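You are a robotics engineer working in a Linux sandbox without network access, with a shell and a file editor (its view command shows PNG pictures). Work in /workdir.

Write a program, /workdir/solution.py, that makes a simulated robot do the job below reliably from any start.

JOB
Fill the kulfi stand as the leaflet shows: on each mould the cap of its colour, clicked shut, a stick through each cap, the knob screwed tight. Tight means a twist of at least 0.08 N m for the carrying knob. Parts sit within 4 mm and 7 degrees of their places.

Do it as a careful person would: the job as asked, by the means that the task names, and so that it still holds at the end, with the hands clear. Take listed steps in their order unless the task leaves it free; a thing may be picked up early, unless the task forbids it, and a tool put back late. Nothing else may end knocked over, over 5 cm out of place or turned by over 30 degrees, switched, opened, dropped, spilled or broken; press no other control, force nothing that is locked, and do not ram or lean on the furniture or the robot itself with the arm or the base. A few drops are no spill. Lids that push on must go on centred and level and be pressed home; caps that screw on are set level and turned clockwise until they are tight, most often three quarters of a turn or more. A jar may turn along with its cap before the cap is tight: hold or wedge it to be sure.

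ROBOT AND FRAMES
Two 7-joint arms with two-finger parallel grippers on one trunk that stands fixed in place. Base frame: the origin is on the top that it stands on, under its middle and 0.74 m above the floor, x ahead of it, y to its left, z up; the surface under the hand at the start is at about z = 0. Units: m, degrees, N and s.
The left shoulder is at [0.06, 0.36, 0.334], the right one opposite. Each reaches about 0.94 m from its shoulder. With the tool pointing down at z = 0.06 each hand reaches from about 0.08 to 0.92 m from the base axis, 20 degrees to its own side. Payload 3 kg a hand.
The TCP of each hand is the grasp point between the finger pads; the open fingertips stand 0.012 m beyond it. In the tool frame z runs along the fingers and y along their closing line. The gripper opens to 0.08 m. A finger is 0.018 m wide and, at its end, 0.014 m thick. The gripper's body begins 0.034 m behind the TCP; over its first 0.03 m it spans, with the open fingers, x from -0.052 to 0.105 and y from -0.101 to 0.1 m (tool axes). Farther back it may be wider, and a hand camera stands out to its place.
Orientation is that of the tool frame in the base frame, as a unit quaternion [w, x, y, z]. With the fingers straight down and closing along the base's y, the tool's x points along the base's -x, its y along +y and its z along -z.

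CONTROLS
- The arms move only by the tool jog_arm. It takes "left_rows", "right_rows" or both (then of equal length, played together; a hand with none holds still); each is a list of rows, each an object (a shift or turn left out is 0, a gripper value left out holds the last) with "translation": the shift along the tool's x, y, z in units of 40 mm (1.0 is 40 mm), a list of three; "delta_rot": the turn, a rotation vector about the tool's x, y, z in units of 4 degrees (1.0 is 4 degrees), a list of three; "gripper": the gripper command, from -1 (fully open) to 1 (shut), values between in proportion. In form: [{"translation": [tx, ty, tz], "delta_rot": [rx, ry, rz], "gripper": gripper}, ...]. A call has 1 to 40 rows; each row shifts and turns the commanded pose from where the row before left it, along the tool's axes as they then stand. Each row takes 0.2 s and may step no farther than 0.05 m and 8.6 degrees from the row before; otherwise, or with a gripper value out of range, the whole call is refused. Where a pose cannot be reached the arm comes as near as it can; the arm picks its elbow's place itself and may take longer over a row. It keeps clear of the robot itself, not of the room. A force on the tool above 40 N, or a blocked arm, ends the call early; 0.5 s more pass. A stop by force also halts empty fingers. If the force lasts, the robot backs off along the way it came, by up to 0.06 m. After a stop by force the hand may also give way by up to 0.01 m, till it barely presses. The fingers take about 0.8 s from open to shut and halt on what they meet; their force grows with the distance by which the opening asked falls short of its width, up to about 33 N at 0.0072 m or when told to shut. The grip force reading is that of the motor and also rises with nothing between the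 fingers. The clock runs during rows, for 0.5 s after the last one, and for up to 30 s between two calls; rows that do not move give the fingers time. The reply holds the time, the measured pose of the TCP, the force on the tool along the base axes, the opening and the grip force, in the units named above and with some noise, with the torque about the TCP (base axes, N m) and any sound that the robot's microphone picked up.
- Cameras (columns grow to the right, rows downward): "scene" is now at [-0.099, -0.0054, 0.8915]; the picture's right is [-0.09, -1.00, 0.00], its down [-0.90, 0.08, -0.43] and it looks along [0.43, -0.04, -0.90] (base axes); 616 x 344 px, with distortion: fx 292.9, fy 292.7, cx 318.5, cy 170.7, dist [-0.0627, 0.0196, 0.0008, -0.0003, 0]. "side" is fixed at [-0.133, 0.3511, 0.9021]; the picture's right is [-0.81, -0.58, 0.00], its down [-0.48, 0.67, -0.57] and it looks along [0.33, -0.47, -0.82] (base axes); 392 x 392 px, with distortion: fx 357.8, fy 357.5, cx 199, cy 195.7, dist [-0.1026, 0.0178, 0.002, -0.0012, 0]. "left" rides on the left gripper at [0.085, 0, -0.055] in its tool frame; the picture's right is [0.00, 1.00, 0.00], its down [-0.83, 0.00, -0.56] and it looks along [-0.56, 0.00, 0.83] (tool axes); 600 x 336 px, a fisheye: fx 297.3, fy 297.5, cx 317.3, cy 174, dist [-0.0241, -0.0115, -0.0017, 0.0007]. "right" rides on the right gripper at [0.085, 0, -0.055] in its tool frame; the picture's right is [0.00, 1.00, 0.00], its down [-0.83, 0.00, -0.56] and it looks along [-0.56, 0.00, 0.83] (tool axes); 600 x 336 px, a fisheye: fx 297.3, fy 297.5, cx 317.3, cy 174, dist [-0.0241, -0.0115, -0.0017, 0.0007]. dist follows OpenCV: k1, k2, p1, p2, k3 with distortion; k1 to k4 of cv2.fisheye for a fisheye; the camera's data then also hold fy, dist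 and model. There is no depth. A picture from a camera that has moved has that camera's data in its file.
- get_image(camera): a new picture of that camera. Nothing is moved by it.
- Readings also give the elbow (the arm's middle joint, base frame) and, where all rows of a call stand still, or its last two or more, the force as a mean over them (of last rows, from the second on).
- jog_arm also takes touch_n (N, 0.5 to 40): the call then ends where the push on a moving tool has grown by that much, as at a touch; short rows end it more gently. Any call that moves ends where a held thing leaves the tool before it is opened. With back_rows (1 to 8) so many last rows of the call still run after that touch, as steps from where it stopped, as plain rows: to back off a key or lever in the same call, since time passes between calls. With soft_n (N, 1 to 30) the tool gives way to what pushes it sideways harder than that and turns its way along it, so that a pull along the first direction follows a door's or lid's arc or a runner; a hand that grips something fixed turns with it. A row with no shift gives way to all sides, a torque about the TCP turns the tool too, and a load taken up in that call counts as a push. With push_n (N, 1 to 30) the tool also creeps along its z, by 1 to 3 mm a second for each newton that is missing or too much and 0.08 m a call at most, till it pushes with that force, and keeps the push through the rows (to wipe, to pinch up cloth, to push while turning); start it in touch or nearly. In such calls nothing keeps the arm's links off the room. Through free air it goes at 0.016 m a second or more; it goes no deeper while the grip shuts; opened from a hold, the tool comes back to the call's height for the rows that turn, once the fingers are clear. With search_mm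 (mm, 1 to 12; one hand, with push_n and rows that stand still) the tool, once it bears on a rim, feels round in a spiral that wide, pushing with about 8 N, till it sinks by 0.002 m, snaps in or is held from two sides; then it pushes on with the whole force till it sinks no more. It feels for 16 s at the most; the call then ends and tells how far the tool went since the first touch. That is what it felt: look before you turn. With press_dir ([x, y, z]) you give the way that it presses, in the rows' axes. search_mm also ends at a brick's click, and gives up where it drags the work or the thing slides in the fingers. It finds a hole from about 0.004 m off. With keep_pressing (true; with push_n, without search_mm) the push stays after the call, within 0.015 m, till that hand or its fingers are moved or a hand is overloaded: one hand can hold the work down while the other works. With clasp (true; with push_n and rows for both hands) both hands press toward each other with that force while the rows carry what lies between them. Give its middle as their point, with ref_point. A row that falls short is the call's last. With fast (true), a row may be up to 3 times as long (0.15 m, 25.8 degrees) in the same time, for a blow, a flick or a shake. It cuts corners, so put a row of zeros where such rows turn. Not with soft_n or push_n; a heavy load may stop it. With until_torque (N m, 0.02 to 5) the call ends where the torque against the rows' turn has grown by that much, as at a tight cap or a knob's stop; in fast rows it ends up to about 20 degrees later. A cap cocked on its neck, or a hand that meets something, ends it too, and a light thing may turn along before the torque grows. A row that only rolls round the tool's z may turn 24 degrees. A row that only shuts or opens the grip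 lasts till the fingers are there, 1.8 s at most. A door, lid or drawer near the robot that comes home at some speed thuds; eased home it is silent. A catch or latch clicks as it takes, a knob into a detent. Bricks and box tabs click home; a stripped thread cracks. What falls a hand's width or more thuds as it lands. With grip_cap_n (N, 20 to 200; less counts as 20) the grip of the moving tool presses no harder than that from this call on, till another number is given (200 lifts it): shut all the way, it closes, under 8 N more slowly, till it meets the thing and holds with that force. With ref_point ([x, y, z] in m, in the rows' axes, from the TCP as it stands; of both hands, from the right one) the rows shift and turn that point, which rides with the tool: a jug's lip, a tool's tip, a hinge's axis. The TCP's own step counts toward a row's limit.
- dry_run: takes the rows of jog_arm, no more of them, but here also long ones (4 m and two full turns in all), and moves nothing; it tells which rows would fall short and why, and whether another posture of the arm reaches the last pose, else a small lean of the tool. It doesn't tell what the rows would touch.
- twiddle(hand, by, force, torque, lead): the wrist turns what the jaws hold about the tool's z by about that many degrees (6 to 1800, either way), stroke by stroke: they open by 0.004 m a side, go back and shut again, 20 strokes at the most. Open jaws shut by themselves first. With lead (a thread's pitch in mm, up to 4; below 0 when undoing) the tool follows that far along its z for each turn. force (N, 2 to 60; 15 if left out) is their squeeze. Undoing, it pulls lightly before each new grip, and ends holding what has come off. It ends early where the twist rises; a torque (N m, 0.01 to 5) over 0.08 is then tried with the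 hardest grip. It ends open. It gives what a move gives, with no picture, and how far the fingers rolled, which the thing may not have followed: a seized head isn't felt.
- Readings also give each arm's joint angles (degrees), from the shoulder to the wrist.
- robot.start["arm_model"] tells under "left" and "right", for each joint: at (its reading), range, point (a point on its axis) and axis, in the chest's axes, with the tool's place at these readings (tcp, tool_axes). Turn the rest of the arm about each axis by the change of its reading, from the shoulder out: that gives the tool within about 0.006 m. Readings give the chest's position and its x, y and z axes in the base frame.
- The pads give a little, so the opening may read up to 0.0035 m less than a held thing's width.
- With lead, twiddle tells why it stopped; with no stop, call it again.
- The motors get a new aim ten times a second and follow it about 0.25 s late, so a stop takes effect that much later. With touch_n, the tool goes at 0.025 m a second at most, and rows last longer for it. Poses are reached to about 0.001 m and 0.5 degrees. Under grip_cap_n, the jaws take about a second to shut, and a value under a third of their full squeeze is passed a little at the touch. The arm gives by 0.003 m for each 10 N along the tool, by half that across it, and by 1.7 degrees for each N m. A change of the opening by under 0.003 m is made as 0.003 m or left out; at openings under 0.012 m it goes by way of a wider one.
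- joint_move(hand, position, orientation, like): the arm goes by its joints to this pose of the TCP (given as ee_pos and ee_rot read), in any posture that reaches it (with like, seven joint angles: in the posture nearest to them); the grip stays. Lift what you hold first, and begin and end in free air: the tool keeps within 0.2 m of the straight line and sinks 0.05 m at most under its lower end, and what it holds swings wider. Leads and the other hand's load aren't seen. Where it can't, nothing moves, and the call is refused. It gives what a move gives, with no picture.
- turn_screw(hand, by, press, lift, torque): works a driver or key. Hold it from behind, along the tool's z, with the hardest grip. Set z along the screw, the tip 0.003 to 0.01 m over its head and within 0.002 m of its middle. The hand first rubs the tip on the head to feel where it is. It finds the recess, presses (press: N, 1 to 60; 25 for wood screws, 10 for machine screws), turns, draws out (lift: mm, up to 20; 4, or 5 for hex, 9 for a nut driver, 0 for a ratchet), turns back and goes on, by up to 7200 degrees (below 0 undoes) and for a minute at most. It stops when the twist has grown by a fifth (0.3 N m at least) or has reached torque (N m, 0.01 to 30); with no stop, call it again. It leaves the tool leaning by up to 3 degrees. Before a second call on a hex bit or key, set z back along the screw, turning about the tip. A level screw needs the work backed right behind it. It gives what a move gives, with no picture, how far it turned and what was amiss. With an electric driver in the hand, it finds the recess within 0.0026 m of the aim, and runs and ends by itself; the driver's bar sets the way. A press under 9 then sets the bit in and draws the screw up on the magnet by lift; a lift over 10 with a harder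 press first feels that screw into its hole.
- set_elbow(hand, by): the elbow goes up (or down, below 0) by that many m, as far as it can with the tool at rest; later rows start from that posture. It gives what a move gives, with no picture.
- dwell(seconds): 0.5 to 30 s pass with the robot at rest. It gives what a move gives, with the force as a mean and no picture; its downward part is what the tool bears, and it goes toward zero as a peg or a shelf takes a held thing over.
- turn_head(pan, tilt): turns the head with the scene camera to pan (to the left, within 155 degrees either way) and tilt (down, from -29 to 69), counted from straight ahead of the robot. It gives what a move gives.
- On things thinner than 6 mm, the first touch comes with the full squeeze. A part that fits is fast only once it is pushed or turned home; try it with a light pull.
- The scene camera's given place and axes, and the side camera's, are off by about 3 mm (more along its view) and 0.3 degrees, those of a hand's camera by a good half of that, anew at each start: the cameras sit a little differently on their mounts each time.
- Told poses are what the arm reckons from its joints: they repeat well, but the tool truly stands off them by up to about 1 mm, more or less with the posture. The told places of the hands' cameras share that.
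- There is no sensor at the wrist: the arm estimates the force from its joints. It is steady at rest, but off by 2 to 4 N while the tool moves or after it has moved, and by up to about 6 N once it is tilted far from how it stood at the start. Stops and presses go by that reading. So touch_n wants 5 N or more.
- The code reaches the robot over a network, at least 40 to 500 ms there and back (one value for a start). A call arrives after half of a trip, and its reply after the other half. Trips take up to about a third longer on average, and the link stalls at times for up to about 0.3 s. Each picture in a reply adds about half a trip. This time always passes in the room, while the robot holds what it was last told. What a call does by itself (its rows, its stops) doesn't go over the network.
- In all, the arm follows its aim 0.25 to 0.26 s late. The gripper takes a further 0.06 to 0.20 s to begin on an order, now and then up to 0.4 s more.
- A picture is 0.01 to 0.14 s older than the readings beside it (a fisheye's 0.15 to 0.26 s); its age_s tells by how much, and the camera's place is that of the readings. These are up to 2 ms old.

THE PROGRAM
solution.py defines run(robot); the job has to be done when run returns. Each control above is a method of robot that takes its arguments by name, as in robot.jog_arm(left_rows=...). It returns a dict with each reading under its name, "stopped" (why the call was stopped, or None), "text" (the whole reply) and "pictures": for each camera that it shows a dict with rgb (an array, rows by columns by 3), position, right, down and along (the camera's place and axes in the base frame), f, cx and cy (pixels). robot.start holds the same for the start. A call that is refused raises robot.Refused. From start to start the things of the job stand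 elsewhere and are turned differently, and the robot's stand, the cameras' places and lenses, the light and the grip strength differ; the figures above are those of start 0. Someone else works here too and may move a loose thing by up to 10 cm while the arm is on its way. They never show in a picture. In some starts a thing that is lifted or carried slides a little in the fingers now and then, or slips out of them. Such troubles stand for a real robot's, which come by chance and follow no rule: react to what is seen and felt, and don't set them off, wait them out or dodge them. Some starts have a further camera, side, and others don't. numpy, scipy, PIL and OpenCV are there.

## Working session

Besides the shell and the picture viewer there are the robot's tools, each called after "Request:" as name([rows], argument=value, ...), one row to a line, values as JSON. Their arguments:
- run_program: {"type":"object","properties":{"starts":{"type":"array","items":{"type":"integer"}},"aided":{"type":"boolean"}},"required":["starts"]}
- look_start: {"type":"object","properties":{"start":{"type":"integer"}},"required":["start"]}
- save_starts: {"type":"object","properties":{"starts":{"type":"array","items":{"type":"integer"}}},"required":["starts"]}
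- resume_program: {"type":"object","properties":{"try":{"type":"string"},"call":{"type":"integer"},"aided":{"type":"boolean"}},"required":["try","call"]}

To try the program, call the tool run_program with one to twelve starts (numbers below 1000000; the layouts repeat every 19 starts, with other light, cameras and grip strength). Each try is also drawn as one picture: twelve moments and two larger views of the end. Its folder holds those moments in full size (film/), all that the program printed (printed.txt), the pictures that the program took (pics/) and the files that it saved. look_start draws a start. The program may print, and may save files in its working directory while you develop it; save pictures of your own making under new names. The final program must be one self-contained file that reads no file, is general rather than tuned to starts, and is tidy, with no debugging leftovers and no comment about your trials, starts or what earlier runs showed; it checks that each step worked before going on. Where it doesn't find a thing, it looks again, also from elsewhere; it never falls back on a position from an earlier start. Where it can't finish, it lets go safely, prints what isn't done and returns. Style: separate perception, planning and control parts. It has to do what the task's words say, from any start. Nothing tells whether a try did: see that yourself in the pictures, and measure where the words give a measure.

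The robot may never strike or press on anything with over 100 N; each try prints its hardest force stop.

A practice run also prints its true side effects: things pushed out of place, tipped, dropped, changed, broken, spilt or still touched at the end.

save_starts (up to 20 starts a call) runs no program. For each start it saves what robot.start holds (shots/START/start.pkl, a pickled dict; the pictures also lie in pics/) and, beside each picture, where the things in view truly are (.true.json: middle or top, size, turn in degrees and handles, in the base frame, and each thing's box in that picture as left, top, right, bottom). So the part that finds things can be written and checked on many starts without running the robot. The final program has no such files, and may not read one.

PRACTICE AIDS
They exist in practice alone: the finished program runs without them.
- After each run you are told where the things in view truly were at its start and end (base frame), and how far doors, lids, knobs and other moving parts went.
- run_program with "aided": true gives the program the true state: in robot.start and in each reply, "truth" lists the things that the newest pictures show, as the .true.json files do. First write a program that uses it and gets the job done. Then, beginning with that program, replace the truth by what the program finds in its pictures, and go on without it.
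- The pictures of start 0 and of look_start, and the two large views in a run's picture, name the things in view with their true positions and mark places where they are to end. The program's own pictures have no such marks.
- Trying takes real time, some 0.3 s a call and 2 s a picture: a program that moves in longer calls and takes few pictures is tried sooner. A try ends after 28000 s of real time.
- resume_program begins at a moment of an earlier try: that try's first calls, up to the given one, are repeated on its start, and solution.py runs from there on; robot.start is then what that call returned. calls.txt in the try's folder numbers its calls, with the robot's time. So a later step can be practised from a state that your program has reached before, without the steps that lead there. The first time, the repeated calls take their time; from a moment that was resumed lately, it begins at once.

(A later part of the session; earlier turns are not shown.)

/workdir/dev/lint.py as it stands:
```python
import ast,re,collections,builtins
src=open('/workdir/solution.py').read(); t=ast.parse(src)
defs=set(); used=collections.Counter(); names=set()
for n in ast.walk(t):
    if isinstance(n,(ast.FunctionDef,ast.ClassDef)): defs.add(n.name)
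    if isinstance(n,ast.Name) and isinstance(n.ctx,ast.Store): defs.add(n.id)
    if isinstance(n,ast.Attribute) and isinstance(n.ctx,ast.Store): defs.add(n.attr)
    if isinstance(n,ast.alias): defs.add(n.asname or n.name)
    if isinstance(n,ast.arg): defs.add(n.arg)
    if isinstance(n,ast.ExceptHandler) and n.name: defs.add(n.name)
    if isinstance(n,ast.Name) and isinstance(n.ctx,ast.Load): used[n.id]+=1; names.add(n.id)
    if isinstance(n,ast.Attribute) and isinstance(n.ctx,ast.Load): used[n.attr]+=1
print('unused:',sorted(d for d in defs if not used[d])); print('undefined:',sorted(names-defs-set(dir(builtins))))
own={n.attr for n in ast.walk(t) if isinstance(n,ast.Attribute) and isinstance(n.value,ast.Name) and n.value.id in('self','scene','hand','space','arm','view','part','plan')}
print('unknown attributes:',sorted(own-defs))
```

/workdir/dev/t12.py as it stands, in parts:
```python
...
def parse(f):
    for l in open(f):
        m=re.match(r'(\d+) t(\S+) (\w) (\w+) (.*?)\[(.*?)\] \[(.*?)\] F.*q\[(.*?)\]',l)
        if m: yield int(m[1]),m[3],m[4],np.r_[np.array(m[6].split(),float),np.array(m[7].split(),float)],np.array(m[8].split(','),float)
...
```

View /workdir/dev/ends_056b.png

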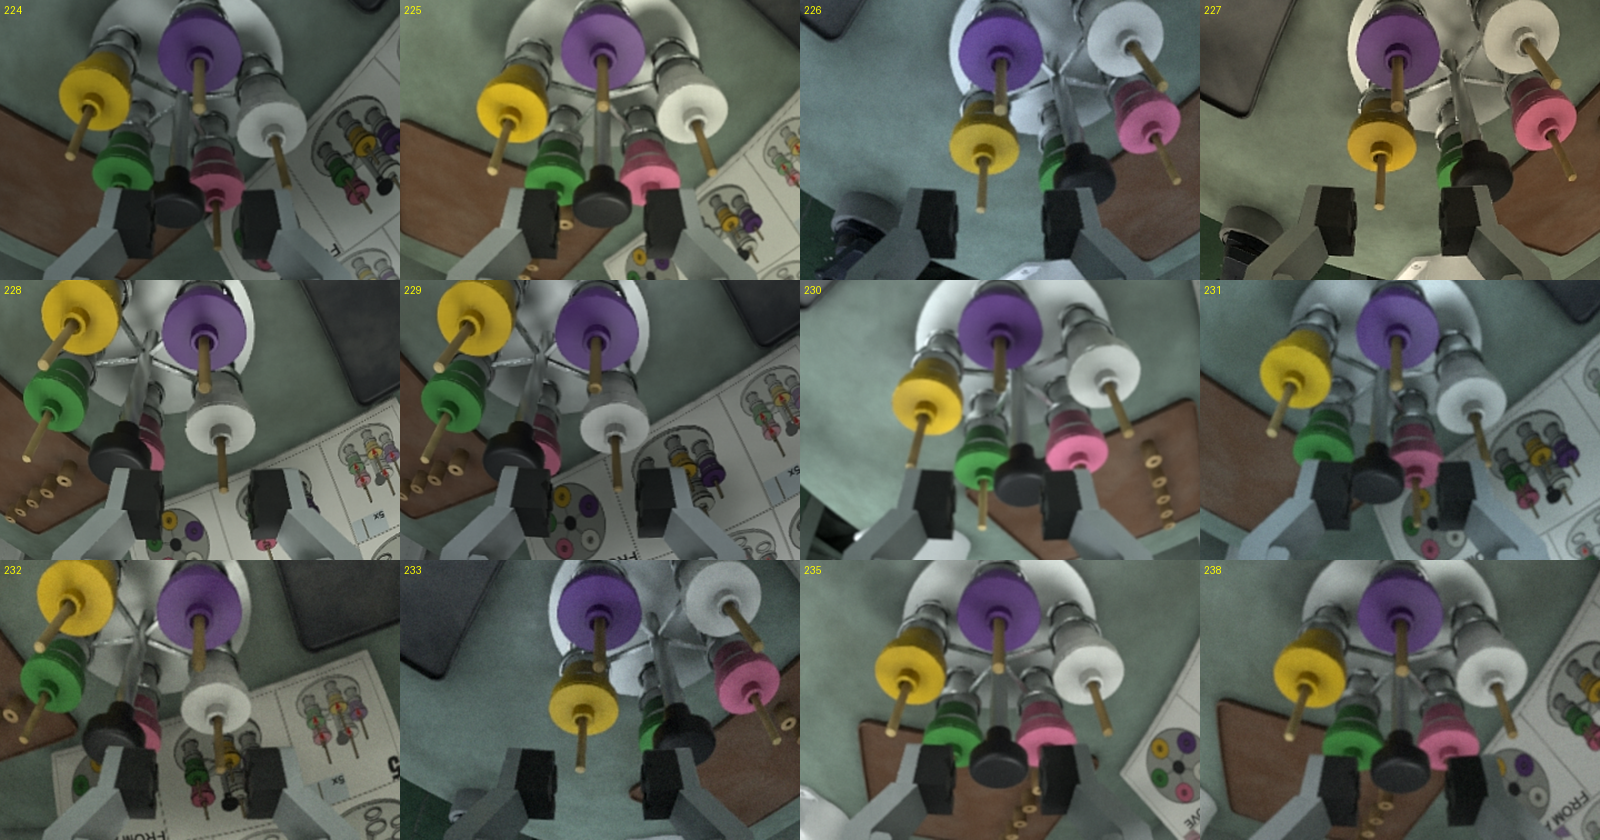

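```bash
cd /workdir && sed -n 1592,1810p solution.py
```

```text
# ======================================================================================
# Control: one hand's moves, grip and pictures
# ======================================================================================

FULL_OPENING = 0.08
GUARD = 7.0  # N: the push at which a careful move ends


class Trouble(Exception):
    """A step did not work out."""


class Refusal(Trouble):
    """The robot did not accept a call."""


class Hand:
    """Drives one arm and keeps its latest readings."""

    def __init__(self, robot, side, readings):
        self.robot, self.side, self.readings = robot, side, readings
        self.arm = Arm(robot.start["arm_model"][side], np.array(robot.start["chest position"]))
        self.other = None
        self.mount = CAMERA_MOUNT
        self.held = None       # the part between the fingers, with its body in the tool's axes
        self.width = 0.0       # what the jaws should read on that part
        self.way_out = []      # the corners of the way up from a grasp, while the hand is on it
        self.commanded = None  # the TCP and axes that the arm was last told, where they are known
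        self.wary = False      # whether it has met something on a way that seemed free
        self.sounds = []

    def call(self, control, **arguments):
        try:
            reply = getattr(self.robot, control)(**arguments)
        except self.robot.Refused as refusal:
            self.commanded = None
            raise Refusal(f"{control} was refused: {refusal}") from refusal
        self.readings.update(reply)
        if reply.get("heard"):
            self.sounds.append(str(reply["heard"]))
        return reply

    def reading(self, name):
        return np.array(self.readings[f"{self.side}_{name}"], float)

    @property
    def axes(self):
        return Rotation.from_quat(np.roll(self.reading("ee_rot"), -1)).as_matrix()

    @property
    def pose(self):
        return pose_of(self.reading("ee_pos"), self.axes)

    @property
    def posture(self):
        return self.reading("joint angles")

    @property
    def opening(self):
        return float(self.reading("gripper_width"))

    def jog(self, rows, **options):
        return self.call("jog_arm", **{f"{self.side}_rows": rows}, **options)

    def play(self, poses, **options):
        """Jogs through the poses; tells whether something stopped it."""
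        position, axes = self.commanded or (self.pose[:3], self.axes)
        rows = []
        for pose, next_axes in zip(poses, tool_axes(poses)):
            turn = Rotation.from_matrix(axes.T @ next_axes).as_rotvec(degrees=True)
            shares = int(np.linalg.norm(turn) / 8.4) + 1  # a hand that was stopped aslant may have far to turn
            turning = {"delta_rot": (turn / shares / 4).tolist()}
            rows.append({"translation": ((pose[:3] - position) @ axes / 0.04).tolist(), **turning})
            rows += (shares - 1) * [turning]
            position, axes = pose[:3], next_axes
        reply = self.jog(rows, **options)
        self.commanded = None if reply["stopped"] or "out of reach" in reply["text"] else (position, axes)
        return bool(reply["stopped"])

    def move(self, goal, step=0.035, turn=0.0, **options):
        """Moves to the pose, turning the way that is nearest to turn; tells whether something stopped it."""
        for _ in range(2):
            start, goal = self.pose, np.array(goal, float)
            goal[3] = start[3] + turn + wrap(goal[3] - start[3] - turn)
            goal[4] = start[4] + wrap(goal[4] - start[4])
            span = goal - start
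            count = int(max(1.15 * np.linalg.norm(span[:3]) / step, np.linalg.norm(span[3:]) / 7.0)) + 1
            for poses in np.array_split(self.arm.way(start, goal, count), count // 31 + 1):
                if self.play(poses, **options):
                    return True
            miss = np.linalg.norm(self.pose[:3] - goal[:3])
            if miss < 0.002 and abs(wrap(self.pose[3] - goal[3])) < 1.5:
                return False
            self.commanded, turn = None, 0.0
        if miss > 0.004 or abs(wrap(self.pose[3] - goal[3])) > 3:
            raise Trouble(f"the {self.side} hand fell short of its aim")
        return False

    def go(self, goal, **options):
        """A move through free air; one that goes down among the things is slow, and a touch ends it."""
        if goal[2] < min(self.pose[2], HOVER_HEIGHT) - 0.01:
            options["touch_n"] = GUARD
        if self.move(goal, **options):
            raise Trouble(f"the {self.side} hand was stopped: {self.readings['stopped']}")

    def rise(self, height):
        if self.pose[2] < height - 0.002:
            self.go(at_height(self.pose, height))

    def leave(self, height=None):
        """Goes up the way that it came, to the height or else to where it hovered."""
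        for corner in self.way_out[:-1]:
            if corner[2] > self.pose[2] - 0.01:
                self.go(corner)
        hover, self.way_out = max([HOVER_HEIGHT] + [corner[2] for corner in self.way_out]), []
        self.rise(height or hover)

    def feel_down(self, pose, slowly_from=0.008):
        """Sinks to a little below the pose, ending at a touch; tells whether there was one."""
        if self.pose[2] > pose[2] + slowly_from + 0.002 and self.move(lifted(pose, slowly_from), touch_n=GUARD):
            return True
        goal = lifted(pose, -0.007)
        rows = int(np.clip((self.pose[2] - goal[2]) / 0.0018, 2, 40))
        return self.play(self.arm.way(self.pose, goal, rows), touch_n=GUARD) or self.pose[2] > goal[2] + 0.002

    def heave(self, place):
        """Takes a heavy thing, under which the arm sags, just off the table and sets it down at the place."""
        start = self.pose
        raised = lifted(start, 0.011)
        self.play(self.arm.way(start, raised, 4))
        self.play(self.arm.way(raised, np.r_[place, raised[2:]], 8), touch_n=GUARD)
        self.play(self.arm.way(self.pose, at_height(self.pose, start[2]), 8), touch_n=GUARD)

    def travel(self, posture, space):
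        """Takes the posture, by the joints and high above the work."""
        if np.abs(self.posture - posture).max() < 3:
            return
        if self.pose[2] < TRAVEL_HEIGHT - 0.02:
            self.rise(HOVER_HEIGHT)
            self.go(self.arm.at_ease(at_height(self.pose, TRAVEL_HEIGHT)))
        arm = self.arm.among(self.other.arm.capsules(self.other.posture), self.held and self.held.body)
        for variant in range(8):
            hops = plan_travel(arm, self.posture, posture, space.tightest() if self.wary else space, variant)
            if hops:
                with suppress(Refusal):
                    return self.hop_along(hops)
        raise Trouble(f"no free way for the {self.side} arm")

    def hop(self, posture):
        """Takes a nearby posture by the joints; tells whether something stopped it."""
        _, _, (position,), (axes,) = self.arm.frames(posture[None])
        reply = self.call("joint_move", hand=self.side, position=position.tolist(),
                          orientation=np.roll(Rotation.from_matrix(axes).as_quat(), 1).tolist(), like=posture.tolist())
        self.commanded = None if reply["stopped"] else (position, axes)
        return bool(reply["stopped"])

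    def hop_along(self, postures):
        """Goes through the postures; where the empty hand meets something, it goes back the way that it came."""
        passed = [self.posture]
        for posture in postures:
            if self.hop(posture):
                if not self.held:
                    self.wary = True
                    while passed and not self.hop(passed[-1]):
                        passed.pop()
                raise Trouble(f"the {self.side} arm was stopped on its way")
            passed.append(posture)

    def press(self, force, seconds, **options):
        """Presses straight down with that force."""
        self.jog([{}] * round(seconds / 0.2), push_n=force, press_dir=(-UP @ self.axes).tolist(), **options)
        self.commanded = None

    def screw(self, angle, torque):
        """Turns what lies between the jaws down a fine thread; tells whether it has come tight."""
        reply = self.call("twiddle", hand=self.side, by=angle, force=20, torque=torque, lead=1.0)
        self.commanded = None
        return "torque asked" in (reply["stopped"] or "")

    def grip(self, opening):
        self.jog([{"gripper": float(np.clip(1 - 2 * opening / FULL_OPENING, -1, 1))}])

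    def seize(self, part):
        self.grip(0.0)
        grip = in_tool(part.body, self.pose)
        self.held, self.width = Part(part.kind, part.colour, grip), grip.shape.width_at(-grip.foot @ grip.axis)
        self.check_grip()

    def release(self):
        self.grip(self.held.kind.opening)
        self.held = None

    def is_gripping(self):
        return self.held is not None and abs(self.opening - self.width) < 0.003

    def check_grip(self):
        if not self.is_gripping():
            raise Trouble(f"the {self.held.kind.name} is not between the fingers")

    def held_body(self):
        return self.held.body.moved((self.axes, self.pose[:3]))

    def look_at_held(self):
        """Sees how the part sits between the fingers; gives the view and the part's body."""
        view = self.look()
        self.check_grip()
        body = track_held(view, self.held.body.moved((view.tool, view.tcp)))
        if body is None:
            raise Trouble(f"the held {self.held.kind.name} can't be made out")
        self.held.body = body.moved((view.tool.T, -view.tool.T @ view.tcp))
        return view, body

    def look(self):
        """A picture of the hand's camera, taken at rest."""
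        self.call("dwell", seconds=0.5)
        picture = self.call("get_image", camera=self.side)["pictures"][self.side]
        return View(picture, self.reading("ee_pos"), self.opening, self.mount)
```

```bash
cd /workdir && sed -n 1811,2256p solution.py
```

```text
# ======================================================================================
# The job
# ======================================================================================

SURVEY_PLACES = np.array([[0.39, 0.07, 0.35], [0.29, 0.21, 0.35], [0.39, 0.33, 0.35]])  # of the left hand
SURVEY_SHIFTS = np.array([[0.0, 0.0, 0.0], [-0.04, 0.05, -0.03], [0.03, -0.04, 0.03]])
TIGHT = 0.15  # N m
ROUNDS, TRIES_IN_A_ROW = 3, 3


class Job:
    """Takes the parts to the stand one by one, with one hand at a time."""

    def __init__(self, robot):
        readings = dict(robot.start)
        self.hands = {side: Hand(robot, side, readings) for side in HANDS}
        for side, hand in self.hands.items():
            hand.other = self.hands[OTHER[side]]
            hand.arm = hand.arm.among(hand.other.arm.capsules(PARKED))
        self.arms = {side: hand.arm for side, hand in self.hands.items()}
        self.hand = self.hands["right"]
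        self.scene = Scene()
        self.origin = None  # where the stand belongs, while it is moved aside
        self.surveys = 0
        self.step = None
        self.tried = []  # the steps, hands and pitches that were tried
        self.sounds = {step: [] for step in STEPS}  # what was heard during each step
        self.faults = dict.fromkeys(STEPS, "not reached")  # the steps that are not done, and why

    def space(self, without=None):
        scene = self.scene
        return Space(scene.assembly() + scene.loose_bodies(without) + scene.empty_holders, scene.trays, scene.room)

    # ---- looking about

    def get_ready(self):
        for hand in self.hands.values():
            hand.rise(0.34)
            hand.go(np.r_[min(hand.pose[0], 0.42), hand.pose[1:]])
            mount, support = find_mount(hand.look())
            if support > 0.4:
                hand.mount = mount
        self.use("left")

    def use(self, side):
        """Goes on with that hand; the other one is parked, unless it offers a part."""
        self.hand = self.hands[side]
        if not self.hand.other.held:
            self.hand.other.travel(PARKED, self.space())

    def survey(self):
        """Looks over the whole table with both hands, each time from other places."""
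        places, views = SURVEY_PLACES + SURVEY_SHIFTS[self.surveys % len(SURVEY_SHIFTS)], []
        self.surveys += 1
        for side in sorted(HANDS, key=lambda side: side != self.hand.side):
            self.use(side)
            for place in places[::-1] if views else places:
                posture = plan_view(self.hand.arm, place * [1, 1 if side == "left" else -1, 1], self.space())
                if posture is not None:
                    self.hand.travel(posture, self.space())
                    views.append(self.hand.look())
        self.scene.take_survey(views)

    # ---- taking, carrying and setting down

    def plan_for(self, part, aim, body=None, to_offer=False):
        """The best plan for taking a part to the aim, from where it is or else from where that body is."""
        def bias(hand, pitch):
            return 0.8 * (hand != self.hand.side) + 0.7 * self.tried.count((self.step, hand, pitch)) ** 2

        taken = Part(part.kind, part.colour, body) if body else part
        return plan_pick(self.arms, self.space(part), taken, aim, bias, to_offer)

    def approach(self, plan):
        """Brings the plan's hand high over the plan's pose."""
        self.tried.append((self.step, plan.hand, plan.pose[4]))
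        self.use(plan.hand)
        self.hand.travel(plan.posture, self.space())
        self.hand.way_out = way_up(plan.pose, plan.sidestep, HOVER_HEIGHT)
        self.hand.go(self.hand.way_out[-1])

    def come_close(self, plan):
        """Goes on down to close over the plan's pose."""
        for corner in way_up(plan.pose, plan.sidestep, HOVER_HEIGHT)[-2:0:-1] + [lifted(plan.pose, CLOSE_OVER)]:
            self.hand.go(corner)

    def sight(self, part, plan, views):
        """Adds a view of a part to the views, and sets the plan's pose to where the part is now."""
        bearing = part.body.bearing
        views.append(self.hand.look())
        if not self.scene.track_part(views, part):
            raise Trouble(f"the {part.colour} {part.kind.name} is not where it was")
        turn = wrap(part.body.bearing - bearing)
        yaw = plan.pose[3] + (turn if part.fallen and abs(turn) < 25 else 0.0)
        deep = grasp_poses(part.body, plan.height, [yaw], plan.pose[4], self.scene.trays)[0]
        plan.pose = backed_off(deep, plan.shallow)

    def grasp(self, part, plan):
        """Comes down on a part, looking twice on the way, and shuts the jaws on it."""
        self.approach(plan)
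        hand, views = self.hand, []
        hand.grip(part.kind.opening)
        hand.go(lookout(plan, part.body.at(part.kind.rim[0]) if part.standing else plan.pose[:3]))
        self.sight(part, plan, views)
        self.come_close(plan)
        self.sight(part, plan, views)
        if hand.move(plan.pose, touch_n=GUARD) and hand.pose[2] > plan.pose[2] + 0.002:
            raise Trouble(f"the fingers met something beside the {part.colour} {part.kind.name}")
        if part.ring is not None:
            hand.move(righting(part, plan.pose[None])[0][0], touch_n=GUARD)
        self.scene.take_up(part)
        hand.seize(part)

    def pick(self, part, plan):
        """Takes a loose part and lifts it clear of all else."""
        self.grasp(part, plan)
        if part.ring is not None:
            self.hand.go(righting(part, plan.pose[None])[1][0], step=0.004)
        self.hand.leave(carry_height(part.kind))
        self.hand.check_grip()

    def carry(self, aims):
        """Takes the lifted part over the aim that is best to reach; gives that aim."""
        hand, kind, space, options = self.hand, self.hand.held.kind, self.space(), []
        arm = hand.arm.without_margin()
        for aim in aims:
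            ends, costs = aim.poses(kind, hand.held.body, space)
            if len(ends):
                goals, costs = plan_carries(arm, hand.posture[None], hand.pose[None], ends, costs, space)
                options.append((costs[0], goals[0], aim))
        cost, goal, aim = min(options, key=lambda option: option[0], default=(np.inf, None, None))
        if not np.isfinite(cost):
            raise Trouble(f"there is no way to carry the {kind.name}")
        hand.go(at_height(goal, hand.pose[2]), turn=goal[3] - hand.pose[3])
        hand.check_grip()
        return aim

    def set_down(self, aims):
        """Sets the lifted part down at one of the aims."""
        hand, aim = self.hand, self.carry(aims)
        with suppress(Trouble):
            hand.look_at_held()
        hand.check_grip()
        rest = pose_for(hand.held.body, aim.foot, hand.pose[3], aim.tilt)
        hand.go(lifted(rest, CLOSE_OVER + 0.01))
        hand.feel_down(rest)
        body = hand.held_body() if aim.tilt else upright(hand.held.kind.shape, aim.foot, aim.foot[2])
        self.scene.loose.append(replace(hand.held, body=body))
        hand.release()
        hand.leave()

    def lay_back(self, plan):
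        """Lays the held part back where that plan took it."""
        self.approach(plan)
        self.come_close(plan)
        self.hand.feel_down(plan.pose)
        self.hand.release()

    def hand_over(self, aim):
        """Holds the part upright between the arms, where the other hand takes it from above."""
        giver, part = self.hand, self.hand.held
        meeting = plan_handover(self.arms, giver.side, part, aim, self.space())
        if meeting is None:
            raise Trouble(f"there is no way to hand the {part.kind.name} over")
        giver.travel(meeting[0], self.space())
        giver.check_grip()
        self.grasp(replace(part, body=giver.held_body()), meeting[1])
        giver.release()
        self.hand.leave()
        giver.go(backed_off(giver.pose))
        giver.travel(PARKED, self.space())
        self.hand.go(at_height(self.hand.pose, carry_height(part.kind)))
        self.hand.check_grip()

    def take(self, part, aim):
        """Gets a part upright into a hand, a fallen one by way of the other hand; tells whether there was a way."""
        fallen = part.fallen
        plan = self.plan_for(part, aim, to_offer=fallen)
        if plan is None and fallen and part.kind is STICKS:
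            part.body = Body(STICK, part.body.at(STICK.height), -part.body.axis)
            plan = self.plan_for(part, aim, to_offer=True)
        if plan is None:
            return False
        self.pick(part, plan)
        try:
            if fallen:
                self.hand_over(aim)
        except Trouble:
            if self.hands[plan.hand].is_gripping():
                self.hand.leave()
                self.lay_back(plan)
            raise
        return True

    def shift(self, part, suits, as_it_lies=False):
        """Stands or lays a part at a free place that suits; tells whether there was a way."""
        for place in self.scene.free_places(part.kind, part):
            aim = aim_at_rest(place, as_it_lies and part.body)
            plan = suits(place) and self.plan_for(part, aim)
            if plan:
                self.pick(part, plan)
                self.set_down([aim])
                return True
        return False

    def move_stand(self, goal):
        """Carries the stand by its bare post to the goal, just off the table; tells whether there was a way."""
        scene = self.scene
        plan = (KNOBS, "black") not in scene.fitted and plan_stand_move(self.arms, self.space(), scene.stand.centre, goal)
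        if not plan:
            return False
        self.approach(plan)
        hand = self.hand
        hand.grip(KNOBS.opening)
        self.check_stand(hand.look())
        hand.go(np.r_[scene.stand.centre, plan.pose[2:]])
        try:
            hand.grip(0.0)
            if abs(hand.opening - POST.width_at(POST_HOLD)) > 0.003:
                raise Trouble("the post is not between the fingers")
            hand.heave(goal)
            scene.stand = replace(scene.stand, centre=hand.pose[:2])
        finally:
            hand.grip(KNOBS.opening)
        hand.leave()
        self.check_stand(hand.look())
        return True

    def move_stand_from(self, part):
        """Moves the stand a little away from a part that is close to it; tells whether it did."""
        centre = self.scene.stand.centre
        origin = centre if self.origin is None else self.origin
        goal = self.scene.place_aside(origin, part)
        if not part.crowds(origin) or np.linalg.norm(goal - centre) < 0.01:
            return False
        self.origin = origin
        return self.move_stand(goal)

    def put_stand_back(self):
        if self.origin is not None and not any(part.crowds(self.origin) for part in self.scene.loose):
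            origin, self.origin = self.origin, None
            self.move_stand(origin)

    def make_way(self, part, aim):
        """For a part that can't be taken to its aim: stands it where it can, lays it in the open, or clears its sides."""
        def distance(point):
            return np.linalg.norm((point - part.body.middle)[:2])

        def in_the_open(place):
            sticks = self.scene.candidates(STICKS, None)
            return distance(place) > 0.05 and all(np.linalg.norm(stick.body.foot - place) > 0.17 for stick in sticks)

        neighbours = [other for other in self.scene.loose
                      if other is not part and other.kind is not STICKS and distance(other.body.foot) < 0.13]
        if not (self.shift(part, lambda place: self.plan_for(part, aim, upright(part.kind.shape, place, place[2])))
                or part.fallen and part.kind is not STICKS and self.shift(part, in_the_open, as_it_lies=True)
                or any(self.shift(other, lambda place: distance(place) > 0.15)
                       for other in sorted(neighbours, key=lambda other: distance(other.body.foot)))
                or self.move_stand_from(part)):
            raise Trouble(f"there is no way to take the {part.colour} {part.kind.name}")

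    def fetch(self, kind, colour):
        """Brings a part over its home on the stand."""
        if not self.scene.candidates(kind, colour):
            raise Trouble(f"the {kind.name} is not to be seen")
        for _ in range(6):
            self.put_stand_back()
            aim = aim_at_home(kind, colour, self.scene)
            for part in self.scene.candidates(kind, colour):
                if self.take(part, aim):
                    self.carry([aim])
                    return
            self.make_way(part, aim)
        raise Trouble(f"the {kind.name} is hemmed in")

    # ---- fitting

    def check_stand(self, view, held=()):
        if not self.scene.track_stand(view, held):
            raise Trouble("the stand is not where it was")

    def line_up(self, colour):
        """Brings the held part's foot close over its place on the stand; gives the pose that has it home."""
        hand, kind = self.hand, self.hand.held.kind
        for attempt in range(5):
            view, body = hand.look_at_held()
            if kind is MOULDS and band_colour(view, body, colour) != colour:
                raise Trouble("the mould in the hand has another colour")
            self.check_stand(view, [body])
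            foot, receiver = self.scene.home(kind, colour).foot, self.scene.receiver(kind, colour)
            if receiver and attempt:
                found, support = self.scene.locate(view, receiver, [body])
                if support >= LEAST_SUPPORT:
                    foot[:2] = found.foot[:2]
            home = pose_for(hand.held.body, foot, hand.pose[3])
            if self.space().hand_gap(home[None], kind.opening)[0] < 0.0:
                raise Trouble(f"the {kind.name} has slid so far that the hand has no room at the stand")
            hand.go(lifted(home, waiting_height(kind) - kind.seat))
            if attempt and np.linalg.norm((foot - body.foot)[:2]) < 0.0015:
                break
        return home

    def lower(self, home):
        """Lowers the held part to its home, feeling round where it catches on a rim; tells whether it got there."""
        hand, kind = self.hand, self.hand.held.kind
        for level in (*kind.ledges, kind.seat):
            if hand.held_body().foot[2] < level - 0.003 or not hand.feel_down(lifted(home, level - kind.seat)):
                continue
            hand.check_grip()
            foot = hand.held_body().foot
            if foot[2] > kind.seat + kind.short and abs(foot[2] - level) < 0.004:
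                hand.press(8, 2, search_mm=3)
                hand.check_grip()
                foot = hand.held_body().foot
                home = np.r_[hand.pose[:2], home[2:]]
            if foot[2] <= kind.seat + kind.short or foot[2] > level - 0.003:
                return foot[2] <= kind.seat + kind.short
        return False

    def put_on(self, kind, colour):
        """Brings a part to the stand and lets go of it in its place."""
        self.fetch(kind, colour)
        hand = self.hand
        for _ in range(3):
            home = self.line_up(colour)
            if self.lower(home) or kind is not STICKS and hand.look_at_held()[1].foot[2] <= kind.seat + kind.short:
                foot = hand.held_body().foot
                hand.release()
                self.scene.fitted.append((kind, colour))
                return foot
            hand.rise(home[2] + waiting_height(kind) - kind.seat)
        raise Trouble(f"the {kind.name} did not go into its place")

    def check_home(self, kind, colour, short=0.0):
        """Looks whether a part is in its home, or at most that far short of it; notes and tells that."""
        view, scene = self.hand.look(), self.scene
        least = LEAST_AT_HOME if (kind, colour) in scene.fitted else SURELY_AT_HOME
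        scene.fitted = [step for step in scene.fitted if step != (kind, colour)]
        self.check_stand(view)
        if scene.evidence_at_home(view, kind, colour, short) >= least:
            scene.fitted.append((kind, colour))
        return (kind, colour) in scene.fitted

    def finds_at_home(self, kind, colour):
        """Brings an empty hand over a part's home; tells whether the part is in it."""
        plan = self.plan_for(Part(kind, colour, self.scene.home(kind, colour)), aim_at_home(kind, colour, self.scene))
        if plan is None:
            raise Trouble(f"there is no way to the {kind.name}")
        self.approach(plan)
        self.hand.grip(kind.opening)
        return self.check_home(kind, colour, kind.short)

    def fingertips_onto(self, point, opening):
        """Sets the fingertips on a level top at the point; gives how much higher than that they meet it."""
        top = np.r_[point + FINGERTIP * UP, self.hand.pose[3], 0.0]
        self.hand.go(lifted(top, 0.01))
        self.hand.grip(opening)
        if not self.hand.feel_down(top):
            raise Trouble("the fingertips met nothing")
        return self.hand.pose[2] - top[2]

    def click_shut(self, foot):
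        for _ in range(2):
            self.fingertips_onto(np.r_[foot[:2], CAPS.seat + CAPS.rim[0]], 0.023)
            self.hand.press(30, 2.4)
            if any("snap" in sound for sound in self.hand.sounds):
                return
        raise Trouble("the cap did not click")

    def screw_tight(self, foot):
        self.hand.go([*foot + KNOBS.grasp * UP, self.hand.pose[3], 0.0])
        if not any(self.hand.screw(900, TIGHT) for _ in range(5)):
            raise Trouble("the knob did not come tight")
        if self.fingertips_onto(np.r_[self.hand.pose[:2], KNOBS.seat + KNOB.height], 0.012) > 0.005:
            raise Trouble("the knob has jammed before it was down")

    def take_step(self, kind, colour):
        """Puts a part on, unless it was set on before or has fallen into its home, and makes it fast."""
        if self.scene.stand is None:
            raise Trouble("the stand is not to be seen")
        if ((kind, colour) in self.scene.fitted or self.scene.lacks(kind, colour)) and self.finds_at_home(kind, colour):
            foot = self.scene.home(kind, colour).foot
        else:
            foot = self.put_on(kind, colour)
        if kind is CAPS:
            self.click_shut(foot)
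        if kind is KNOBS:
            self.screw_tight(foot)
        self.hand.leave()
        if not self.check_home(kind, colour):
            raise Trouble(f"the {kind.name} is not to be seen on the stand")

    # ---- the whole

    def let_go(self):
        """Ends with the hands empty and clear; what is held is stood at a free place, or else lowered till it rests."""
        if self.hand.is_gripping():
            with suppress(Trouble):
                self.hand.leave(carry_height(self.hand.held.kind))
                self.use(self.hand.side)
                self.set_down([aim_at_rest(place) for place in self.scene.free_places(self.hand.held.kind)])
        for hand in (self.hand, self.hand.other):
            if hand.is_gripping():
                with suppress(Trouble):
                    hand.move(at_height(hand.pose, TRAY_FLOOR + FINGERTIP), touch_n=GUARD)
            if hand.held:
                hand.release()
            hand.leave()

    def attempt(self, kind, colour):
        """Takes a step; after a trouble it lets go and looks about anew."""
        self.step = kind, colour
        for hand in self.hands.values():
            hand.sounds = self.sounds[kind, colour]
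        try:
            self.take_step(kind, colour)
            del self.faults[kind, colour]
        except Trouble as trouble:
            print(f"{colour} {kind.name}: {trouble}; looking again")
            self.faults[kind, colour] = str(trouble)
            for remedy in (self.let_go, self.survey):
                with suppress(Trouble):
                    remedy()

    def do(self):
        """Takes the leaflet's steps kind by kind; one that keeps failing comes again after the others of its kind."""
        self.get_ready()
        self.survey()
        for kind in KINDS:
            colours = [colour for step_kind, colour in STEPS if step_kind is kind for _ in range(TRIES_IN_A_ROW)]
            for colour in ROUNDS * colours:
                if (BELOW.get(kind), colour) in self.faults:
                    self.faults[kind, colour] = f"its {BELOW[kind].name} is not done"
                elif (kind, colour) in self.faults:
                    self.attempt(kind, colour)
        self.hand.travel(PARKED, self.space())


def run(robot):
    job = Job(robot)
    try:
        job.do()
    except Trouble as trouble:
        print(f"Stopped: {trouble}")
    for (kind, colour), fault in job.faults.items():
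        print(f"Not done: {colour} {kind.name} ({fault})")
```

```bash
cd /workdir && python3 - <<'E'
L=[l.split() for l in open('runs/056_start238/calls.txt')]
t0=0
out=[]
for n,t,_,name in L:
    t=float(t); out.append(f"{n}:{name[:3]}{t-t0:.1f}"); t0=t
import textwrap
print(textwrap.fill(' '.join(out[185:410]),200))
E
```

```text
186:dwe1.1 187:get0.1 188:jog6.0 189:dwe1.0 190:get0.2 191:jog1.6 192:jog0.9 193:jog2.2 194:jog1.6 195:jog2.0 196:jog1.2 197:jog1.6 198:dwe1.1 199:get0.1 200:jog3.8 201:joi2.9 202:joi2.3 203:joi2.8
204:joi2.4 205:joi2.0 206:joi2.6 207:jog2.2 208:jog1.0 209:jog0.8 210:dwe1.1 211:get0.1 212:jog7.1 213:dwe1.1 214:get0.1 215:jog2.4 216:jog1.7 217:jog1.9 218:jog2.7 219:dwe1.1 220:get0.1 221:jog4.1
222:dwe1.1 223:get0.1 224:jog1.6 225:jog0.9 226:jog2.2 227:jog1.5 228:jog1.0 229:jog0.8 230:jog1.4 231:jog0.8 232:jog1.8 233:jog1.1 234:jog1.4 235:dwe1.1 236:get0.1 237:jog3.6 238:joi2.5 239:joi2.4
240:jog1.4 241:jog1.4 242:jog0.8 243:dwe1.1 244:get0.1 245:jog7.2 246:dwe1.1 247:get0.1 248:jog2.3 249:jog1.6 250:jog1.8 251:jog4.8 252:dwe1.1 253:get0.1 254:jog4.2 255:dwe1.1 256:get0.1 257:jog1.7
258:dwe1.1 259:get0.1 260:jog1.7 261:jog0.8 262:jog2.3 263:jog1.4 264:jog1.0 265:jog0.8 266:jog1.2 267:jog2.0 268:jog3.0 269:jog1.4 270:jog0.8 271:dwe1.2 272:get0.0 273:jog2.5 274:joi2.6 275:joi2.5
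276:jog1.2 277:jog1.4 278:jog0.9 279:dwe1.1 280:get0.2 281:jog7.1 282:dwe1.2 283:get0.1 284:jog2.3 285:jog1.7 286:jog1.8 287:jog1.9 288:dwe1.1 289:get0.1 290:jog4.3 291:dwe1.1 292:get0.1 293:jog1.8
294:dwe1.1 295:get0.1 296:jog1.8 297:jog0.9 298:jog2.2 299:jog1.4 300:jog1.2 301:jog0.8 302:jog1.2 303:jog2.0 304:jog3.0 305:jog1.4 306:jog0.8 307:dwe1.1 308:get0.2 309:jog2.7 310:joi3.6 311:jog1.3
312:jog1.2 313:jog0.9 314:dwe1.1 315:get0.1 316:jog7.1 317:dwe1.1 318:get0.2 319:jog2.3 320:jog1.7 321:jog2.0 322:jog2.6 323:dwe1.1 324:get0.1 325:jog4.3 326:dwe1.1 327:get0.1 328:jog1.7 329:jog0.9
330:jog2.2 331:jog1.5 332:jog1.2 333:jog0.8 334:jog1.2 335:jog1.8 336:jog3.0 337:jog1.4 338:jog0.8 339:dwe1.1 340:get0.2 341:jog5.7 342:joi2.2 343:jog1.4 344:jog1.2 345:jog0.8 346:dwe1.1 347:get0.1
348:jog7.2 349:dwe1.1 350:get0.1 351:jog2.3 352:jog1.8 353:jog1.8 354:jog3.7 355:dwe1.1 356:get0.2 357:jog4.2 358:dwe1.2 359:get0.2 360:jog1.7 361:jog0.9 362:jog2.2 363:jog1.4 364:jog1.0 365:jog0.8
366:jog1.2 367:jog1.9 368:jog3.0 369:jog1.5 370:jog0.8 371:dwe1.1 372:get0.1 373:jog3.4 374:joi2.6 375:jog1.5 376:jog1.2 377:jog0.8 378:dwe1.1 379:get0.1 380:jog6.8 381:dwe1.1 382:get0.1 383:jog2.3
384:jog1.2 385:jog1.8 386:jog3.3 387:dwe1.1 388:get0.1 389:jog2.6 390:dwe1.1 391:get0.1 392:jog1.6 393:jog0.9 394:jog2.3 395:jog1.3 396:jog0.7 397:twi57.8 398:twi64.4 399:twi38.1 400:jog1.0 401:jog1.2
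402:jog0.8 403:jog2.1 404:jog1.0 405:dwe1.1 406:get0.0 407:jog3.2 408:joi3.4 409:jog1.2 410:jog1.0
```

```bash
cd /workdir && cat > solution.py <<'E'
def run(robot):
    print(robot.start["stopped"])
    print(robot.start["text"][:1500])
E
```

```text
(no output)
```

Request:
resume_program(try="056_start238", call=231)

```text
start 238: the program ran to its end; ended at 383 s after 0 calls; force stops 0; side effects: none; picture: runs/057_start238/film.png
truly, at the start (base frame, m): kulfi stand middle [0.34, 0.108, 0.074], turned -16.0 degrees; mango mould middle [0.253, 0.315, 0.048], turned -90.0 degrees; bamboo stick middle [0.405, -0.086, 0.074], turned -89.0 degrees; pista mould middle [0.393, 0.475, 0.048], turned -90.0 degrees; bamboo stick middle [0.406, -0.136, 0.074], turned -89.0 degrees; rose mould middle [0.328, 0.385, 0.048], turned -90.0 degrees; bamboo stick middle [0.407, -0.186, 0.074], turned -89.0 degrees; malai mould middle [0.451, 0.319, 0.048], turned -77.0 degrees; bamboo stick middle [0.408, -0.236, 0.074], turned -89.0 degrees; jamun mould middle [0.271, 0.413, 0.048], turned 95.0 degrees; bamboo stick middle [0.409, -0.286, 0.074], turned -89.0 degrees; yellow mould cap middle [0.306, -0.168, 0.016], turned -89.0 degrees; green mould cap middle [0.217, -0.175, 0.016], turned -89.0 degrees; pink mould cap middle [0.31, -0.083, 0.016], turned -89.0 degrees; white mould cap middle [0.22, -0.09, 0.016], turned -89.0 degrees; purple mould cap middle [0.223, -0.259, 0.016], turned -89.0 degrees
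truly, at the end (base frame, m): kulfi stand middle [0.34, 0.108, 0.074], turned -16.0 degrees; mango mould middle [0.276, 0.106, 0.056], turned 73.0 degrees; bamboo stick middle [0.405, -0.086, 0.074], turned -89.0 degrees; pista mould middle [0.322, 0.046, 0.056], turned -104.0 degrees; bamboo stick middle [0.406, -0.136, 0.074], turned -89.0 degrees; rose mould middle [0.393, 0.073, 0.056], turned -94.0 degrees; bamboo stick middle [0.407, -0.186, 0.074], turned -89.0 degrees; malai mould middle [0.391, 0.148, 0.056], turned -89.0 degrees; bamboo stick middle [0.408, -0.236, 0.074], turned -89.0 degrees; jamun mould middle [0.318, 0.169, 0.056], turned -115.0 degrees; bamboo stick middle [0.409, -0.286, 0.074], turned -89.0 degrees; yellow mould cap middle [0.276, 0.106, 0.103], turned -47.0 degrees; green mould cap middle [0.217, -0.175, 0.016], turned -89.0 degrees; pink mould cap middle [0.31, -0.083, 0.016], turned -89.0 degrees; white mould cap middle [0.22, -0.09, 0.016], turned -89.0 degrees; purple mould cap middle [0.223, -0.259, 0.016], turned -89.0 degrees
None
time_s: 382.7
left_ee_pos: [0.276, 0.1064, 0.1223]
left_ee_rot: [0.001, -0.014, 1.0, -0.004]
left_ft_force: [-1.4, -0.2, -0.5]
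left_torque: [-0.02, -0.17, -0.07]
left_gripper_width: 0.0224
left_finger_force: 0.1
left_joint angles: [68.2, -9.6, -21.4, 168.4, -9.5, 20.5, 57.5]
left_elbow: [0.096, 0.3501, 0.658]
right_ee_pos: [0.2099, -0.7923, 0.3859]
right_ee_rot: [0.103, 0.173, 0.957, 0.21]
right_ft_force: [-0.7, 0.7, -0.3]
right_torque: [0.2, -0.15, -0.06]
right_gripper_width: 0.0638
right_finger_force: 0.0
right_joint angles: [-0.8, -24.3, -69.4, 118.1, 0.6, 85.0, -45.4]
right_elbow: [-0.0452, -0.436, 0.6341]
left joints allow a turn about the tool's z of: [300.0, -70.0]
chest position: [-0.0, 0.0001, 0.3341]
chest axes: [[1.0, 0.0, 0.0], [0.0, 1.0, 0.0], [0.0, 0.0, 1.0]]
head pan, tilt: [11.6, 63.7]
```

Request:
resume_program(try="056_start238", call=232)

```text
start 238: the program ran to its end; ended at 385 s after 0 calls; force stops 0; side effects: ku mango cap is still touched; picture: runs/058_start238/film.png
truly, at the start (base frame, m): kulfi stand middle [0.34, 0.108, 0.074], turned -16.0 degrees; mango mould middle [0.253, 0.315, 0.048], turned -90.0 degrees; bamboo stick middle [0.405, -0.086, 0.074], turned -89.0 degrees; pista mould middle [0.393, 0.475, 0.048], turned -90.0 degrees; bamboo stick middle [0.406, -0.136, 0.074], turned -89.0 degrees; rose mould middle [0.328, 0.385, 0.048], turned -90.0 degrees; bamboo stick middle [0.407, -0.186, 0.074], turned -89.0 degrees; malai mould middle [0.451, 0.319, 0.048], turned -77.0 degrees; bamboo stick middle [0.408, -0.236, 0.074], turned -89.0 degrees; jamun mould middle [0.271, 0.413, 0.048], turned 95.0 degrees; bamboo stick middle [0.409, -0.286, 0.074], turned -89.0 degrees; yellow mould cap middle [0.306, -0.168, 0.016], turned -89.0 degrees; green mould cap middle [0.217, -0.175, 0.016], turned -89.0 degrees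; pink mould cap middle [0.31, -0.083, 0.016], turned -89.0 degrees; white mould cap middle [0.22, -0.09, 0.016], turned -89.0 degrees; purple mould cap middle [0.223, -0.259, 0.016], turned -89.0 degrees
truly, at the end (base frame, m): kulfi stand middle [0.34, 0.108, 0.074], turned -16.0 degrees; mango mould middle [0.276, 0.106, 0.056], turned 73.0 degrees; bamboo stick middle [0.405, -0.086, 0.074], turned -89.0 degrees; pista mould middle [0.322, 0.046, 0.056], turned -104.0 degrees; bamboo stick middle [0.406, -0.136, 0.074], turned -89.0 degrees; rose mould middle [0.393, 0.073, 0.056], turned -94.0 degrees; bamboo stick middle [0.407, -0.186, 0.074], turned -89.0 degrees; malai mould middle [0.391, 0.148, 0.056], turned -89.0 degrees; bamboo stick middle [0.408, -0.236, 0.074], turned -89.0 degrees; jamun mould middle [0.318, 0.169, 0.056], turned -115.0 degrees; bamboo stick middle [0.409, -0.286, 0.074], turned -89.0 degrees; yellow mould cap middle [0.276, 0.105, 0.103], turned -47.0 degrees; green mould cap middle [0.217, -0.175, 0.016], turned -89.0 degrees; pink mould cap middle [0.31, -0.083, 0.016], turned -89.0 degrees; white mould cap middle [0.22, -0.09, 0.016], turned -89.0 degrees; purple mould cap middle [0.223, -0.259, 0.016], turned -89.0 degrees
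stopped in row 6 (left hand): the force on the tool changed by as much as was asked; the commanded pose now lies on the row's line, as far along as the tool got
time_s: 384.5
left_ee_pos: [0.2762, 0.1059, 0.1166]
left_ee_rot: [0.001, -0.014, 1.0, -0.003]
left_ft_force: [-0.2, 2.2, 2.1]
left_torque: [-0.28, 0.04, 0.06]
left_gripper_width: 0.0224
left_finger_force: 0.1
left_joint angles: [68.5, -8.1, -21.5, 168.3, -8.6, 19.1, 56.9]
left_elbow: [0.1, 0.3421, 0.658]
right_ee_pos: [0.2099, -0.7923, 0.3859]
right_ee_rot: [0.103, 0.173, 0.957, 0.21]
right_ft_force: [-0.7, 0.5, -0.3]
right_torque: [0.18, -0.17, -0.05]
right_gripper_width: 0.0638
right_finger_force: 0.0
right_joint angles: [-0.8, -24.3, -69.4, 118.1, 0.6, 85.0, -45.4]
right_elbow: [-0.0452, -0.436, 0.6341]
left joints allow a turn about the tool's z of: [300.0, -70.0]
chest position: [-0.0, 0.0001, 0.3341]
chest axes: [[1.0, 0.0, 0.0], [0.0, 1.0, 0.0], [0.0, 0.0, 1.0]]
head pan, tilt: [11.6, 63.7]
stopped in row 6 (left hand): the force on the tool changed by as much as was asked; the commanded pose now lies on the row's line, as far along as the tool got
```

```bash
cd /workdir && cp dev/final_056.py solution.py
```

```text
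(no output)
```

```bash
cd /workdir && cat > solution.py <<'E'
def run(robot):
    print(robot.start["stopped"], robot.start.get("heard"))
    print(robot.start["text"][:700])
E
```

```text
(no output)
```

Request:
resume_program(try="056_start238", call=233)

```text
start 238: the program ran to its end; ended at 388 s after 0 calls; force stops 0; side effects: ku mango cap is still touched; picture: runs/059_start238/film.png
truly, at the start (base frame, m): kulfi stand middle [0.34, 0.108, 0.074], turned -16.0 degrees; mango mould middle [0.253, 0.315, 0.048], turned -90.0 degrees; bamboo stick middle [0.405, -0.086, 0.074], turned -89.0 degrees; pista mould middle [0.393, 0.475, 0.048], turned -90.0 degrees; bamboo stick middle [0.406, -0.136, 0.074], turned -89.0 degrees; rose mould middle [0.328, 0.385, 0.048], turned -90.0 degrees; bamboo stick middle [0.407, -0.186, 0.074], turned -89.0 degrees; malai mould middle [0.451, 0.319, 0.048], turned -77.0 degrees; bamboo stick middle [0.408, -0.236, 0.074], turned -89.0 degrees; jamun mould middle [0.271, 0.413, 0.048], turned 95.0 degrees; bamboo stick middle [0.409, -0.286, 0.074], turned -89.0 degrees; yellow mould cap middle [0.306, -0.168, 0.016], turned -89.0 degrees; green mould cap middle [0.217, -0.175, 0.016], turned -89.0 degrees; pink mould cap middle [0.31, -0.083, 0.016], turned -89.0 degrees; white mould cap middle [0.22, -0.09, 0.016], turned -89.0 degrees; purple mould cap middle [0.223, -0.259, 0.016], turned -89.0 degrees
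truly, at the end (base frame, m): kulfi stand middle [0.34, 0.108, 0.074], turned -16.0 degrees; mango mould middle [0.276, 0.106, 0.056], turned 73.0 degrees; bamboo stick middle [0.405, -0.086, 0.074], turned -89.0 degrees; pista mould middle [0.322, 0.046, 0.056], turned -104.0 degrees; bamboo stick middle [0.406, -0.136, 0.074], turned -89.0 degrees; rose mould middle [0.393, 0.073, 0.056], turned -94.0 degrees; bamboo stick middle [0.407, -0.186, 0.074], turned -89.0 degrees; malai mould middle [0.391, 0.148, 0.056], turned -89.0 degrees; bamboo stick middle [0.408, -0.236, 0.074], turned -89.0 degrees; jamun mould middle [0.318, 0.169, 0.056], turned -115.0 degrees; bamboo stick middle [0.409, -0.286, 0.074], turned -89.0 degrees; yellow mould cap middle [0.277, 0.106, 0.101], turned -47.0 degrees; green mould cap middle [0.217, -0.175, 0.016], turned -89.0 degrees; pink mould cap middle [0.31, -0.083, 0.016], turned -89.0 degrees; white mould cap middle [0.22, -0.09, 0.016], turned -89.0 degrees; purple mould cap middle [0.223, -0.259, 0.016], turned -89.0 degrees
None snap
time_s: 387.5
left_ee_pos: [0.2769, 0.106, 0.1151]
left_ee_rot: [0.001, -0.014, 1.0, -0.002]
left_ft_force: [-5.5, 7.0, 30.9]
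left_mean force: [-5.39, 7.05, 27.95]
left_torque: [0.09, -0.01, 0.05]
left_gripper_width: 0.0228
left_finger_force: 1.2
left_joint angles: [68.5, -7.6, -21.4, 168.1, -8.4, 19.0, 56.8]
left_elbow: [0.1011, 0.339, 0.657]
right_ee_pos: [0.2097, -0.7925, 0.3859]
right_ee_rot: [0.103, 0.173, 0.957, 0.21]
right_ft_force: [-0.6, 0.6, -0.2]
right_mean force: [-0.66, 0.56, -0.21]
right_torque: [0.19, -0.16, -0.04]
right_gripper_width: 0.0638
right_finger_force: 0.0
right_joint angles: [-0.8, -24.3, -69.4, 118.1, 0.6, 85.0, -45.4]
right_elbow: [-0.0449, -0.436, 0.634]
left joi
```

```bash
cd /workdir && cp dev/final_056.py solution.py && cmp solution.py runs/056_start238/solution.py && python3 dev/lint.py; python3 -c "import ast;ast.parse(open('/workdir/solution.py').read());print('ok')"
```

```text
unused: ['_', '__init__', 'run']
undefined: []
unknown attributes: []
ok
```

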